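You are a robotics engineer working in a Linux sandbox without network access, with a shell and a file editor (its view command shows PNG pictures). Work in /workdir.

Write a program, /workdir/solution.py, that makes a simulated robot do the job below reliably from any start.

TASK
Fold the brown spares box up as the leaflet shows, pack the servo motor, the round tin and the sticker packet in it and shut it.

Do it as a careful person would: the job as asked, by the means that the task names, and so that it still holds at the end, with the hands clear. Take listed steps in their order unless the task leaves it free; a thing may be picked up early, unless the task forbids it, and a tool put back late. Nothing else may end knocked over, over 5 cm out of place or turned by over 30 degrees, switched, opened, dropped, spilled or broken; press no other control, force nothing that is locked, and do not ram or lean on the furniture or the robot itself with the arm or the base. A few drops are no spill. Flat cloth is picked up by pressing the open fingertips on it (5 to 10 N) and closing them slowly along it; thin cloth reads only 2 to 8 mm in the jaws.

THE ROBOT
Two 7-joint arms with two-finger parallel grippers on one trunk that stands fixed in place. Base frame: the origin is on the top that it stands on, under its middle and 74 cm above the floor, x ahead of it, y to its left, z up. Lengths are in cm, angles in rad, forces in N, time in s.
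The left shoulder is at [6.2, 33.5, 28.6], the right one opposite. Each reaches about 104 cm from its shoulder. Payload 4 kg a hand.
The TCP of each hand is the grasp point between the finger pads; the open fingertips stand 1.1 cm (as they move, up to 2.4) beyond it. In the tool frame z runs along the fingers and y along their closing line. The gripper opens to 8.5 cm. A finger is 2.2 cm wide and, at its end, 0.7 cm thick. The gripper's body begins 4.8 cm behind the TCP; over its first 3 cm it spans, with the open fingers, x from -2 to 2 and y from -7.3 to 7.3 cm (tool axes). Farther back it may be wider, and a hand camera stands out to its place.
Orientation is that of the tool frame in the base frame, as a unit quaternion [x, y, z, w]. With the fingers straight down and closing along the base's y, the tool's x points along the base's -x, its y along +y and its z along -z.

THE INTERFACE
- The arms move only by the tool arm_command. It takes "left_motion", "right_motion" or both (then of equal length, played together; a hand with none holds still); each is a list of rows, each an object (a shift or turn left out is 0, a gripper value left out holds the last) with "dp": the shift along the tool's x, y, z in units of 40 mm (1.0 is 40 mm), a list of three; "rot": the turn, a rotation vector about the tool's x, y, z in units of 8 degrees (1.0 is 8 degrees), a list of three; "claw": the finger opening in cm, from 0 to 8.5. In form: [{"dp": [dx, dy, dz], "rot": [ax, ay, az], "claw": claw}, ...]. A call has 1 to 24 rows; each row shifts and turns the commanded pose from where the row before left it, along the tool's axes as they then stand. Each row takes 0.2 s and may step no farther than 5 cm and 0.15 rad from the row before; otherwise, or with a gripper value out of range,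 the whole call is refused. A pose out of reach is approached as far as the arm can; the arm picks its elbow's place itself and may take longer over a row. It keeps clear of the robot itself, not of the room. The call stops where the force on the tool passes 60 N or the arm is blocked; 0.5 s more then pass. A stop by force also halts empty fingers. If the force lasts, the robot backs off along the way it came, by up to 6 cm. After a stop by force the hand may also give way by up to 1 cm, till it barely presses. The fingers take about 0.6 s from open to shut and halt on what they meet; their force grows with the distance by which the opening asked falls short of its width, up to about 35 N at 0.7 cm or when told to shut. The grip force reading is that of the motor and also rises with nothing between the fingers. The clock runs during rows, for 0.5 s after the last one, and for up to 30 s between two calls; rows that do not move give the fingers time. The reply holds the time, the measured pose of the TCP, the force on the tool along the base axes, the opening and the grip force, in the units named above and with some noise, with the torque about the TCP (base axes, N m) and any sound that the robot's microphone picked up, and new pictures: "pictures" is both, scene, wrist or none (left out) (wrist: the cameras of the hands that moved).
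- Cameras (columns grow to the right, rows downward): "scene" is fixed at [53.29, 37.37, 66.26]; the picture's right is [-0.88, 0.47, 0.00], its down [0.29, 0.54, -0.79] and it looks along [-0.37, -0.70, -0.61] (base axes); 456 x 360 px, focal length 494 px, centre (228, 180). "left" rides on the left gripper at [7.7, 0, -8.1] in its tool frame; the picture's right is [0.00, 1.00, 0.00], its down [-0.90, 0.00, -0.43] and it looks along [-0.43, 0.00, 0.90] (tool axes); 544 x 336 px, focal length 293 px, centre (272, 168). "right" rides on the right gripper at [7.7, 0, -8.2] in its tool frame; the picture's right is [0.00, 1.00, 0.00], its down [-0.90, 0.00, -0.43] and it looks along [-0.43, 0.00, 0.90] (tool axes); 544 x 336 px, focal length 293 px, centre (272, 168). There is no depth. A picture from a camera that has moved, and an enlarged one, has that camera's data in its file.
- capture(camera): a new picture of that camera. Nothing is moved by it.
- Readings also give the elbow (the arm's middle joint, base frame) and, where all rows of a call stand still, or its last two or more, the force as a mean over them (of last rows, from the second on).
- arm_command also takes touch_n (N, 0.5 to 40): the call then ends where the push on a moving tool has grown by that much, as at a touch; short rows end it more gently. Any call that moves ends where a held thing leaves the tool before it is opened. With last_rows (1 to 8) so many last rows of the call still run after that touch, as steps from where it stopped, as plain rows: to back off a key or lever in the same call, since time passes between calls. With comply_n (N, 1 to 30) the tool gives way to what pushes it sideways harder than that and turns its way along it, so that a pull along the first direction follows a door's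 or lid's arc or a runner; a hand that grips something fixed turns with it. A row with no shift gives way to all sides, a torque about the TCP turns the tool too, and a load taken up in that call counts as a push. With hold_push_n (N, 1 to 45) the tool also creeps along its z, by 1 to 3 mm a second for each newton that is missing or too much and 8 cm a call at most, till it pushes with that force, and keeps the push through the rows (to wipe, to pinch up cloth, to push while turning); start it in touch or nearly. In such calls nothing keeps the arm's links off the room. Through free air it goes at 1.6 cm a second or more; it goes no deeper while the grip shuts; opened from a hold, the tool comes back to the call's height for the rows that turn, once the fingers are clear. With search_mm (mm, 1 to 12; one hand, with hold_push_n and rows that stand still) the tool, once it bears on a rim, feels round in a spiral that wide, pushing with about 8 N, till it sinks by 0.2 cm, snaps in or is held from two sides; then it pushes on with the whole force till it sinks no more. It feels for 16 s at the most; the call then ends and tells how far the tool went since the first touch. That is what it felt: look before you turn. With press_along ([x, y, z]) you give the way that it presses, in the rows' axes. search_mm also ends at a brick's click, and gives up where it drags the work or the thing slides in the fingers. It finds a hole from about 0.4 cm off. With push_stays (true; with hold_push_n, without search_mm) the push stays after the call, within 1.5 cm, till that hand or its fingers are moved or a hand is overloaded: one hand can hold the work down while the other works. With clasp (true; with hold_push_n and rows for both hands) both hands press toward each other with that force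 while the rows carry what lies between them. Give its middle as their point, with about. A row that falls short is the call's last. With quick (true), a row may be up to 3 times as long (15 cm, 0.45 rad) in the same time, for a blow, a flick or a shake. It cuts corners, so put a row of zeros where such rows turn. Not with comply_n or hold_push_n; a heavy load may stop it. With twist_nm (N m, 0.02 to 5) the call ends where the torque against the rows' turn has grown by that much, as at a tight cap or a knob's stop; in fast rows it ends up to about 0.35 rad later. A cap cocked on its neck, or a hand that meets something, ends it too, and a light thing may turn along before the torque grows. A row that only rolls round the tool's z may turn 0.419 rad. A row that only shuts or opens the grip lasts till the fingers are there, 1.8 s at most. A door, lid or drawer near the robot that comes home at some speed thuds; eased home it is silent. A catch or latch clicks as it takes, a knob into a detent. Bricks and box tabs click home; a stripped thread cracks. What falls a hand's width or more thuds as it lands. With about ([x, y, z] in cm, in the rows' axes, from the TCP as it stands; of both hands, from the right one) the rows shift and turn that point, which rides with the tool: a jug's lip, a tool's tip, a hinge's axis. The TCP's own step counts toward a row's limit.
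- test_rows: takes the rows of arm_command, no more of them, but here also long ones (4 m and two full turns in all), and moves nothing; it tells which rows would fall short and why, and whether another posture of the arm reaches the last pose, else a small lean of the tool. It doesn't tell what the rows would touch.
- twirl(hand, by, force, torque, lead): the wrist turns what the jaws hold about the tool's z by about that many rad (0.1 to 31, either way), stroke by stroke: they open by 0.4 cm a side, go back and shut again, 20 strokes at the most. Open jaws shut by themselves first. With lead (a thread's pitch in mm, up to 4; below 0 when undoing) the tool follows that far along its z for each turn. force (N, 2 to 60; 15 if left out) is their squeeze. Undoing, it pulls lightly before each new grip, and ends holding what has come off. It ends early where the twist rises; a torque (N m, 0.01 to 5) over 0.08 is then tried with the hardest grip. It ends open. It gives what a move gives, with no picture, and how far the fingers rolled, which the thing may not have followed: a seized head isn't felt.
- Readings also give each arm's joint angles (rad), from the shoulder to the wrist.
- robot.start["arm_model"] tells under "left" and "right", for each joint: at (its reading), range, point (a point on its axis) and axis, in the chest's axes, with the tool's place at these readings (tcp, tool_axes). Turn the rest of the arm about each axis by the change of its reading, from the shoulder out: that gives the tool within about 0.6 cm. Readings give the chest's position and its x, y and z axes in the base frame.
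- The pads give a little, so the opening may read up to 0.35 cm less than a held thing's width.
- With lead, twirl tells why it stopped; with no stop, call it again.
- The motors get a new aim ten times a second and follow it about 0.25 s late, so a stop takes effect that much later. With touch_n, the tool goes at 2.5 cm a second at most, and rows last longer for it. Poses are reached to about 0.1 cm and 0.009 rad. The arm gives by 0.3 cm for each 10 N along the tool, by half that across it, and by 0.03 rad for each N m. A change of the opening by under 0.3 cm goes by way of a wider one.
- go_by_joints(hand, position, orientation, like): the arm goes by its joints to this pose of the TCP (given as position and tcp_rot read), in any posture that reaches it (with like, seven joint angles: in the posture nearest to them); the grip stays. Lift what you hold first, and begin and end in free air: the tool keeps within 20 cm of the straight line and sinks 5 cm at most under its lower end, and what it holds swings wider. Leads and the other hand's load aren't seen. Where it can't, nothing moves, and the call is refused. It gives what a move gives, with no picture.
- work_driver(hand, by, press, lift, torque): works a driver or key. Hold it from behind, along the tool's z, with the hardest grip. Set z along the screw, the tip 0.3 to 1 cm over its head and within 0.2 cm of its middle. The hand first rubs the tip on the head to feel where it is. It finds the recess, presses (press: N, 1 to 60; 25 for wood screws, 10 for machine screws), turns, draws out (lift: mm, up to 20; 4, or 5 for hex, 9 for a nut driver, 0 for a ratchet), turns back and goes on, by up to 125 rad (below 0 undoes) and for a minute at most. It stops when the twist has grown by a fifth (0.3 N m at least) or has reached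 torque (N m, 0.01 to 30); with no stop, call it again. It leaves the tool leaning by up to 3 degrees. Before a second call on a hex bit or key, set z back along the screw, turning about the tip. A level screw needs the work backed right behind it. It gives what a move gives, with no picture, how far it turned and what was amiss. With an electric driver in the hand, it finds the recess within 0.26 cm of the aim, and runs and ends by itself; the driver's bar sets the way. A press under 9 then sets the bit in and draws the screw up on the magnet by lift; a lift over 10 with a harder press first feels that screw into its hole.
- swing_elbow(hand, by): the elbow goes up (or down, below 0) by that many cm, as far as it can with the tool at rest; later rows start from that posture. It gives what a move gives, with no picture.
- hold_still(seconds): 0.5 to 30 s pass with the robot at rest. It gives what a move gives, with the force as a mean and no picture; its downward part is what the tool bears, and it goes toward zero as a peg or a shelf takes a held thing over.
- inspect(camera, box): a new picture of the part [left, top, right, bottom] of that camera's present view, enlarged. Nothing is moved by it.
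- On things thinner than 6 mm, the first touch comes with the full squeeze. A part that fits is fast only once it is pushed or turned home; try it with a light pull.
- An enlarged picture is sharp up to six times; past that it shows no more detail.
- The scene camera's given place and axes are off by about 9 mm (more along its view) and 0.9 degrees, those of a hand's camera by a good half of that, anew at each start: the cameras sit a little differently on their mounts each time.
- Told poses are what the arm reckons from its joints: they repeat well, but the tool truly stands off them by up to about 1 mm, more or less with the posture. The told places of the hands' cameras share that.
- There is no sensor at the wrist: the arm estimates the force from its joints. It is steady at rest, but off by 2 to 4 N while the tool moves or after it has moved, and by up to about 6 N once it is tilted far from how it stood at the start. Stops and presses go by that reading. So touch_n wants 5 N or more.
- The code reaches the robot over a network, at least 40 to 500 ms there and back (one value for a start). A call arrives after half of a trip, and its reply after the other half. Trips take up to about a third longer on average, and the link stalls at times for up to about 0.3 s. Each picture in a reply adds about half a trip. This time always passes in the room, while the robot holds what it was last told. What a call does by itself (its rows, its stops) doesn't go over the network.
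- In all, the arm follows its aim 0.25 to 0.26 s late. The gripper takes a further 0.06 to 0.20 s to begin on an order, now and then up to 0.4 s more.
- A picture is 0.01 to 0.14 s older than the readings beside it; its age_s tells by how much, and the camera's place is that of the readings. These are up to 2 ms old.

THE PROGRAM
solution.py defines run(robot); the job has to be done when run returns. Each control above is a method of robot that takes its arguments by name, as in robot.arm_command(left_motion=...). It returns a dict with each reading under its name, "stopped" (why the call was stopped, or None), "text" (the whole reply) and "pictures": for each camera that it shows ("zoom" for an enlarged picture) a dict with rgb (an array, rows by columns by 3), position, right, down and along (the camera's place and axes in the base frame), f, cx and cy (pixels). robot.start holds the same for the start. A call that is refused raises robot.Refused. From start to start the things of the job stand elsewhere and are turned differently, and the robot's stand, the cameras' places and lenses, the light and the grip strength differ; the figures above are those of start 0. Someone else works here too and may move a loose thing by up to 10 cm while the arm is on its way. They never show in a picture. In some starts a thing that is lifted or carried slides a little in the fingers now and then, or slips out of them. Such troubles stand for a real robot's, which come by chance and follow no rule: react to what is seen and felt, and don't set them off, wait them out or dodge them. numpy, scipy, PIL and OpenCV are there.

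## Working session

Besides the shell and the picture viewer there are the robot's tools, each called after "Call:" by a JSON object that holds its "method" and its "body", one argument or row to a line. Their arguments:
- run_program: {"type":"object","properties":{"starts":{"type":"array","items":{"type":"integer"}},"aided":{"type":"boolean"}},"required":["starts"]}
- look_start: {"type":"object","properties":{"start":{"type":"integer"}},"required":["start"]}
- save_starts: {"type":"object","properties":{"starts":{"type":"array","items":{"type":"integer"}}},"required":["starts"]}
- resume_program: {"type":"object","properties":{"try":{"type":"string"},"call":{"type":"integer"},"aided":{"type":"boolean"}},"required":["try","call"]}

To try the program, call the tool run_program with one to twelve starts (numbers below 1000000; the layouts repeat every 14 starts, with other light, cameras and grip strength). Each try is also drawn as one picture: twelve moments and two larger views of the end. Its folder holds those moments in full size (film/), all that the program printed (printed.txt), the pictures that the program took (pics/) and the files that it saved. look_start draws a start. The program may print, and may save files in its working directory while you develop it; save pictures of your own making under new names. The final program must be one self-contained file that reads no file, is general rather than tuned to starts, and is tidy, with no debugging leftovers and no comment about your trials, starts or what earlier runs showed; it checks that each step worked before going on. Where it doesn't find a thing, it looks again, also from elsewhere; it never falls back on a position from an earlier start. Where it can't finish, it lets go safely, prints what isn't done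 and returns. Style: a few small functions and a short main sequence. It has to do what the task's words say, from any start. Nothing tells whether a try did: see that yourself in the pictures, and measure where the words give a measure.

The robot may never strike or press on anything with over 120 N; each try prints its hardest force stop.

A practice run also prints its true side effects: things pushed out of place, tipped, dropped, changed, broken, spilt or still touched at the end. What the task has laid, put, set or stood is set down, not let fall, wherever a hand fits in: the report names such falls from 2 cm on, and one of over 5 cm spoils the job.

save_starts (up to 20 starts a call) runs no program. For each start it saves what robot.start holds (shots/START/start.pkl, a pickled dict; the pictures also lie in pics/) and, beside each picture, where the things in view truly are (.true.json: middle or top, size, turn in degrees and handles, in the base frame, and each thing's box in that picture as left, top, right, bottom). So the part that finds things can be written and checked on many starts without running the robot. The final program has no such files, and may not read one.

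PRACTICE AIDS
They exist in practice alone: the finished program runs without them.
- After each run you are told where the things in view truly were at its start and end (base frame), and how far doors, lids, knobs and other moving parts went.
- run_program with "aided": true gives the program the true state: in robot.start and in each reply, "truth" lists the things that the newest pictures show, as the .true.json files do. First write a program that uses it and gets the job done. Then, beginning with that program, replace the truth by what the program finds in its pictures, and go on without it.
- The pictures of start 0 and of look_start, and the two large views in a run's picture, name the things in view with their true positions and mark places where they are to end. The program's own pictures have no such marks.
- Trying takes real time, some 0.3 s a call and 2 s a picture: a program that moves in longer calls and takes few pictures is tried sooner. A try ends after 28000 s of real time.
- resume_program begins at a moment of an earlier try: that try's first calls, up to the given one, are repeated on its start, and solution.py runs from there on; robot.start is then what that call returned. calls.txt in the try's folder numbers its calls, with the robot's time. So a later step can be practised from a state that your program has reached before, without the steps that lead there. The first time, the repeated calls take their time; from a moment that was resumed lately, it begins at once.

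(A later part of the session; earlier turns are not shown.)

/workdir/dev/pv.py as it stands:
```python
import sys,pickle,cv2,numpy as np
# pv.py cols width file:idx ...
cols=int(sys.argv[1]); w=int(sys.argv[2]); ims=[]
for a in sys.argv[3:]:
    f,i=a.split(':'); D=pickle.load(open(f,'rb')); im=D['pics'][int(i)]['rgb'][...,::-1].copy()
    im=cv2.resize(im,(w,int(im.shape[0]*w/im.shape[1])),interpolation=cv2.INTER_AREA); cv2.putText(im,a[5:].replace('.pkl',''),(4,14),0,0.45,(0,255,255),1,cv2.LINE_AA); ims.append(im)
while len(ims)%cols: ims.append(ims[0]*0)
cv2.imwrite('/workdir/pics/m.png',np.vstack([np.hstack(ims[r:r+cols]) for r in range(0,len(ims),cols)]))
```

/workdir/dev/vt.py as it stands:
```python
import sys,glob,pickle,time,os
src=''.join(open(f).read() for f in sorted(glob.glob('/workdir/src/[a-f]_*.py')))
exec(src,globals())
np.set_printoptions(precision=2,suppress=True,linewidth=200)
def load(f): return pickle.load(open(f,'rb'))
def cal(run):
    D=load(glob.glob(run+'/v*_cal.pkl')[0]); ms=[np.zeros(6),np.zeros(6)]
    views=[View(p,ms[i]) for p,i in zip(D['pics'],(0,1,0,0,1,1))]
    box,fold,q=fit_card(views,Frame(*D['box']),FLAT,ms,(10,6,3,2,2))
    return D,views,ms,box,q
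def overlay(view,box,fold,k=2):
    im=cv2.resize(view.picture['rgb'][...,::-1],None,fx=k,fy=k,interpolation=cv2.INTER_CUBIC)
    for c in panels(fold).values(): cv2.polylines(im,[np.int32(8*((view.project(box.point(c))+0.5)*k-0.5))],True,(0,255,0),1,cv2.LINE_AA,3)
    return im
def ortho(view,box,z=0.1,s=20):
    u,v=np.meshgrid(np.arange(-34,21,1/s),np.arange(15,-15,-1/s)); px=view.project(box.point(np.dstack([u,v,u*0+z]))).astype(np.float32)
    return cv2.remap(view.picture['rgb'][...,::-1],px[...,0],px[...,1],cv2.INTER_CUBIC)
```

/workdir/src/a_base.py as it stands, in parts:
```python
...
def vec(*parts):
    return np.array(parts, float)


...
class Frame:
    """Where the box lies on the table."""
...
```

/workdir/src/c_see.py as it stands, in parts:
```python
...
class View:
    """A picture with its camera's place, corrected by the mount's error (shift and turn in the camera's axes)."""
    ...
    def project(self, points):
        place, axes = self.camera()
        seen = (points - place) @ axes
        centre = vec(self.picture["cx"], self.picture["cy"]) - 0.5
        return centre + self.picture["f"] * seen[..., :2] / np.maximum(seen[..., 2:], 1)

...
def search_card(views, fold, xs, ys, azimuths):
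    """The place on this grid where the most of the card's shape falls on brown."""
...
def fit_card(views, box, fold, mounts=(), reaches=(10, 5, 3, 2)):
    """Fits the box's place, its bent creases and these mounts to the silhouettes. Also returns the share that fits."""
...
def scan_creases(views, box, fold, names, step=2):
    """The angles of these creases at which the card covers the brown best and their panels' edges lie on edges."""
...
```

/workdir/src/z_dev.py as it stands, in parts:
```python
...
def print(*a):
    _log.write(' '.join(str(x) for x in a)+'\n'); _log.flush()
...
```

View /workdir/pics/m.png

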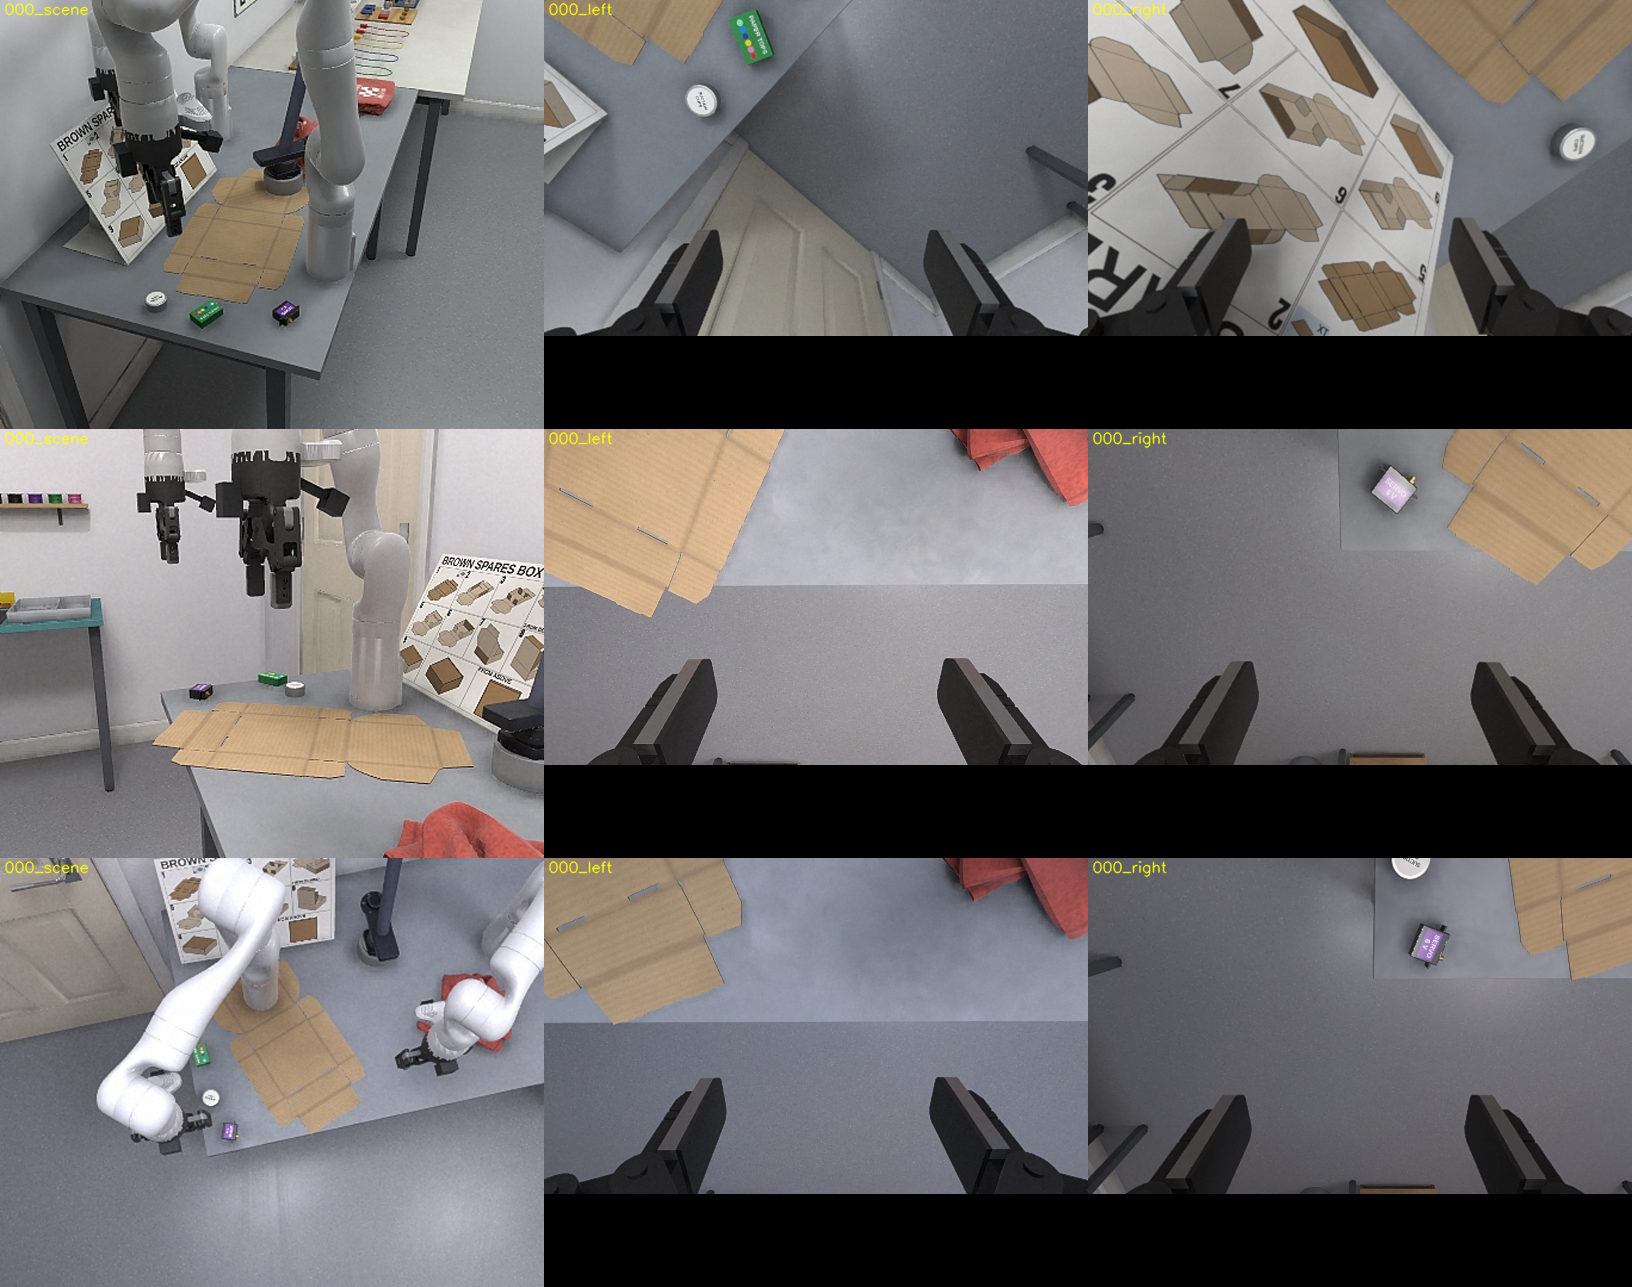

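```bash
cd /workdir; cat > dev/t1.py <<'E'
exec(open('/workdir/dev/vt.py').read())
import json
for s in range(14):
    st=load(f'shots/{s}/start.pkl'); T={}
    for f in glob.glob(f'shots/{s}/pics/*.true.json'):
        j=json.load(open(f))
        for x in (j if isinstance(j,list) else j.get('things',j.get('truth',[]))): T[x['name']]=x
    b=T['brown spares box']; tr=vec(*b['centre'][:2],b['yaw']-90)
    views=[View(p,np.zeros(6)) for p in st['pictures'].values()]
    t=time.time()
    box=search_card(views,FLAT,np.arange(8,50,2.),np.arange(-50,51,2.),np.arange(-180,180,10.))
    t1=time.time()-t
    b2,_,q=fit_card(views,box,FLAT,reaches=(20,10,5))
    print(s,tr,box.pose-tr,b2.pose-tr,round(q,2),round(t1,1))
E
python3 dev/t1.py
```

```text
0 [ 29.2 -21.8  13. ] [ -11.2   -4.2 -173. ] [ -11.43   -3.09 -177.04] 0.5 1.2
1 [ 25.2 -27.7  20. ] [-1.2 -0.3  0. ] [-0.01  0.67 -0.35] 0.82 1.2
2 [ 30.6 -19.   12. ] [-0.6 -1.  -2. ] [-0.31 -0.29  0.11] 0.83 1.1
3 [ 34.7 -20.5   1. ] [ -10.7   -1.5 -181. ] [ -12.43   -1.89 -177.37] 0.41 0.8
4 [ 28.8 -22.8   8. ] [-0.8  0.8  2. ] [ 0.45  0.15 -1.65] 0.91 1.0
5 [ 26.9 -21.1  -8. ] [-0.9  1.1 -2. ] [ 0.09  0.97 -3.59] 0.84 0.7
6 [ 26.9 -28.7   4. ] [-0.9  0.7 -4. ] [ 0.17 -0.11  1.51] 0.9 0.8
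7 [ 29.  -25.6  27. ] [1.  1.6 3. ] [ 1.36  1.34 -0.7 ] 0.68 1.0
8 [19.9 16.3 50. ] [ -1.9   1.7 -10. ] [-1.2   0.33 -6.24] 0.49 0.8
9 [ 25.9 -15.9  16. ] [ 0.1 -0.1  4. ] [0.55 0.07 1.  ] 0.92 0.8
10 [ 26.1 -20.7  16. ] [-0.1 -1.3  4. ] [ 0.8  -0.23 -0.02] 0.85 0.8
11 [ 28.2 -26.9  17. ] [-0.2  0.9  3. ] [ 0.09  1.77 -4.55] 0.43 0.8
12 [ 29.9 -25.9 -30. ] [-1.9  1.9  0. ] [-1.46  1.64 -0.65] 0.8 1.1
13 [ 30.7 -26.9  19. ] [-2.7  2.9 -9. ] [-0.46  2.97 -8.51] 0.45 0.9
```

```bash
cd /workdir; cat > dev/t2.py <<'E'
exec(open('/workdir/dev/vt.py').read())
def top(s,cam,k=4):
    st=load(f'shots/{s}/start.pkl'); v=View(st['pictures'][cam],np.zeros(6))
    y,x=np.meshgrid(np.arange(90,-90,-1/k),np.arange(90,-60,-1/k))
    px=v.project(np.dstack([x,y,x*0])).astype(np.float32)
    im=cv2.remap(v.picture['rgb'][...,::-1],px[...,0],px[...,1],cv2.INTER_CUBIC)
    for g in range(-80,90,20):
        cv2.line(im,(int((90-g)*k),0),(int((90-g)*k),150*k),(0,160,160),1); cv2.putText(im,f'y{g}',(int((90-g)*k)+2,12),0,0.4,(0,255,255))
        cv2.line(im,(0,int((90-g)*k)),(180*k,int((90-g)*k)),(0,160,160),1); cv2.putText(im,f'x{g}',(2,int((90-g)*k)-2),0,0.4,(0,255,255))
    for p in((0,0),(6,33),(6,-33)): cv2.circle(im,(int((90-p[1])*k),int((90-p[0])*k)),5*k,(0,0,255),1)
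    return im
cv2.imwrite('pics/m.png',np.vstack([np.hstack([top(8,'scene'),top(5,'scene')]),np.hstack([top(6,'scene'),top(10,'scene')])]))
E
python3 dev/t2.py
```

```text
(no output)
```

View /workdir/pics/m.png

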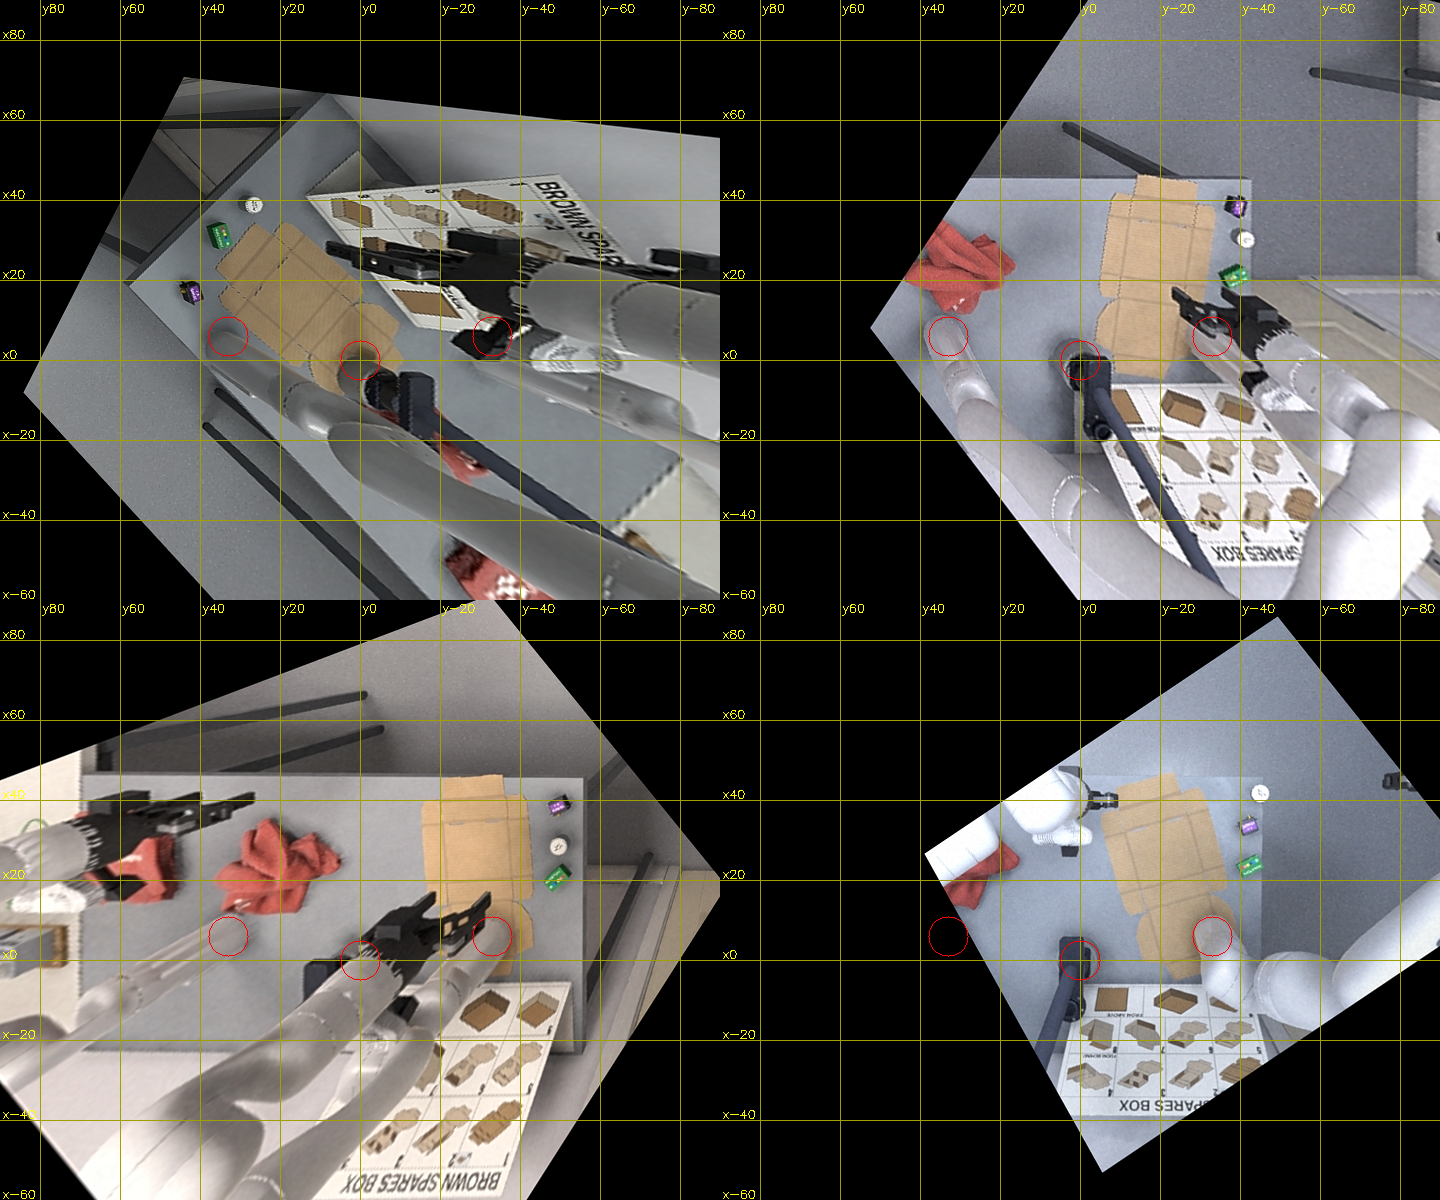

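```bash
cd /workdir; cat > dev/t3.py <<'E'
exec(open('/workdir/dev/vt.py').read())
for run in ('runs/041_start0','runs/044_start3','runs/044_start4','runs/044_start7'):
    D,views,ms,box,q=cal(run); prev=dict(FLAT); print(run)
    for f in sorted(glob.glob(run+'/v*.pkl')):
        lab=f.split('_')[-1][:-4]
        if lab in('cal','survey','near'): continue
        D=load(f); tf=D['fold']; ch=[k for k in tf if abs(tf[k]-prev[k])>8 and not('ear' in k and abs(tf[k])<20)]; prev=dict(tf)
        if not ch: continue
        views=[View(p,ms[1] if lab=='creased' else m) for p,m in zip(D['pics'],ms)]
        tb=Frame(*D['box'])
        b,fo,q=fit_card(views,tb,tf)
        print('  ',lab,b.pose-tb.pose,round(q,2),*[f"{k} {tf[k]:.0f}>{scan_creases(views,b,tf,[k])[k]}" for k in ch],sep=' | ')
E
python3 dev/t3.py
```

```text
runs/041_start0
   | look | [ 0.09 -0.01  0.19] | 1.0 | side+ 87>88
   | look | [0.1  0.05 0.29] | 1.0 | side- 88>88
   | look | [0.07 0.05 0.36] | 1.0 | side+ 78>80 | back ear+ 94>92
   | look | [0.1  0.01 0.47] | 1.0 | side- 78>78 | back ear- 94>94
   | look | [0.07 0.01 0.53] | 1.0 | front ear+ 95>96
   | look | [ 0.07 -0.01  0.55] | 1.0 | front ear- 93>96
   | look | [0.06 0.02 0.4 ] | 1.0 | side+ 88>88 | side- 88>88
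   | look | [0.09 0.07 0.58] | 1.0 | front wall 90>96 | wall top 89>108 | inner wall 90>112
   | raised | [ 0.07 -0.01  0.05] | 0.99 | back wall 76>78 | lid 13>14
   | wing+ | [-0.05 -0.06  0.04] | 0.89 | wing+ 94>96
   | wing- | [0.01 0.18 0.44] | 0.84 | wing- 96>92
   | look | [0.14 0.07 0.67] | 0.92 | back wall 32>32 | lid -0>-2 | flap 59>60
   | look | [-0.25  0.08  0.32] | 1.0 | back wall 88>90 | lid 92>92 | flap 88>62
runs/044_start3
   | look | [0.21 0.17 0.33] | 0.99 | side+ 87>88
   | look | [0.16 0.16 0.32] | 0.99 | side- 88>88
   | look | [0.17 0.18 0.31] | 0.98 | side+ 79>80 | back ear+ 94>92
   | look | [0.14 0.15 0.19] | 0.98 | side- 78>80 | back ear- 94>92
   | look | [0.11 0.12 0.21] | 0.98 | front ear+ 95>98
   | look | [0.12 0.14 0.23] | 1.0 | front ear- 93>94
   | look | [0.09 0.18 0.2 ] | 1.0 | side+ 88>90 | side- 89>88
   | creased | [0.3  0.12 0.47] | 0.93 | front wall 35>36 | wall top 41>42 | inner wall 10>12
   | look | [0.14 0.21 0.43] | 0.97 | front wall 90>94 | wall top 88>64 | inner wall 92>112
   | raised | [ 0.17 -0.03  0.  ] | 0.86 | back wall 77>78 | lid 13>14
   | wing+ | [-0.19  0.02 -0.21] | 0.82 | wing+ 93>106
   | wing- | [0.16 0.16 0.47] | 0.82 | wing- 97>96
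   | look | [0.09 0.15 0.27] | 0.91 | back wall 32>30 | lid -0>-2 | flap 59>60
   | look | [-0.12  0.16  0.72] | 1.0 | back wall 88>88 | lid 92>92 | flap 88>62
runs/044_start4
   | look | [0.07 0.11 0.36] | 1.0 | side+ 87>88
   | look | [0.06 0.16 0.42] | 1.0 | side- 88>88
   | look | [0.08 0.13 0.48] | 1.0 | side+ 78>78 | back ear+ 93>92
   | look | [0.04 0.13 0.13] | 1.0 | side- 78>78 | back ear- 94>94
   | look | [0.03 0.13 0.05] | 1.0 | front ear+ 94>96
   | look | [0.04 0.07 0.01] | 1.0 | front ear- 94>96
   | look | [0.08 0.13 0.12] | 1.0 | side+ 88>88 | side- 89>90
   | creased | [0.11 0.09 0.37] | 0.92 | front wall 35>36 | wall top 9>12 | inner wall 43>44
   | look | [0.08 0.16 0.41] | 1.0 | front wall 90>96 | wall top 87>110 | inner wall 92>112
   | raised | [-0.    0.11  0.05] | 1.0 | back wall 76>78 | lid 13>14
   | wing+ | [-0.11  0.09  0.1 ] | 0.86 | wing+ 96>100
   | wing- | [0.08 0.21 0.25] | 0.83 | wing- 94>92
   | look | [0.04 0.14 0.  ] | 0.92 | back wall 32>30 | lid -0>-2 | flap 59>60
   | look | [-0.15  0.15  0.31] | 1.0 | back wall 88>88 | lid 92>92 | flap 88>64
runs/044_start7
   | look | [-0.02  0.16 -0.21] | 1.0 | side+ 87>88
   | look | [-0.01  0.13 -0.08] | 1.0 | side- 88>88
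   | look | [-0.02  0.15 -0.02] | 1.0 | side+ 78>80 | back ear+ 94>92
   | look | [-0.08  0.12  0.28] | 1.0 | side- 78>78 | back ear- 94>94
   | look | [-0.04  0.13  0.28] | 1.0 | front ear+ 95>98
   | look | [-0.07  0.14  0.35] | 1.0 | front ear- 94>96
   | look | [-0.05  0.15  0.26] | 1.0 | side+ 88>90 | side- 89>90
   | creased | [0.   0.15 0.3 ] | 0.94 | front wall 36>36 | wall top 10>12 | inner wall 41>42
   | look | [-0.04  0.21  0.23] | 1.0 | front wall 90>96 | wall top 86>96 | inner wall 93>114
   | raised | [-0.15  0.07 -0.44] | 0.91 | back wall 77>78 | lid 13>14
   | wing+ | [-0.06  0.08 -0.08] | 0.88 | wing+ 94>94
   | wing- | [0.02 0.25 0.22] | 0.86 | wing- 93>92
   | look | [-0.12  0.18  0.23] | 0.92 | back wall 32>32 | lid -0>0 | flap 59>62
   | look | [-0.26  0.1   0.21] | 1.0 | back wall 88>88 | lid 92>92 | flap 88>58
```

```bash
cd /workdir; r=runs/044_start3; python3 dev/pv.py 4 408 $r/v181_creased.pkl:0 $r/v202_look.pkl:1 $r/v220_raised.pkl:0 $r/v220_raised.pkl:1 $r/v227_wing+.pkl:0 $r/v227_wing+.pkl:1 $r/v239_wing-.pkl:0 $r/v239_wing-.pkl:1 $r/v258_look.pkl:0 $r/v258_look.pkl:1 $r/v319_look.pkl:0 $r/v319_look.pkl:1 $r/v344_look.pkl:0 $r/v344_look.pkl:1 $r/v261_survey.pkl:0 $r/v264_near.pkl:0
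```

```text
(no output)
```

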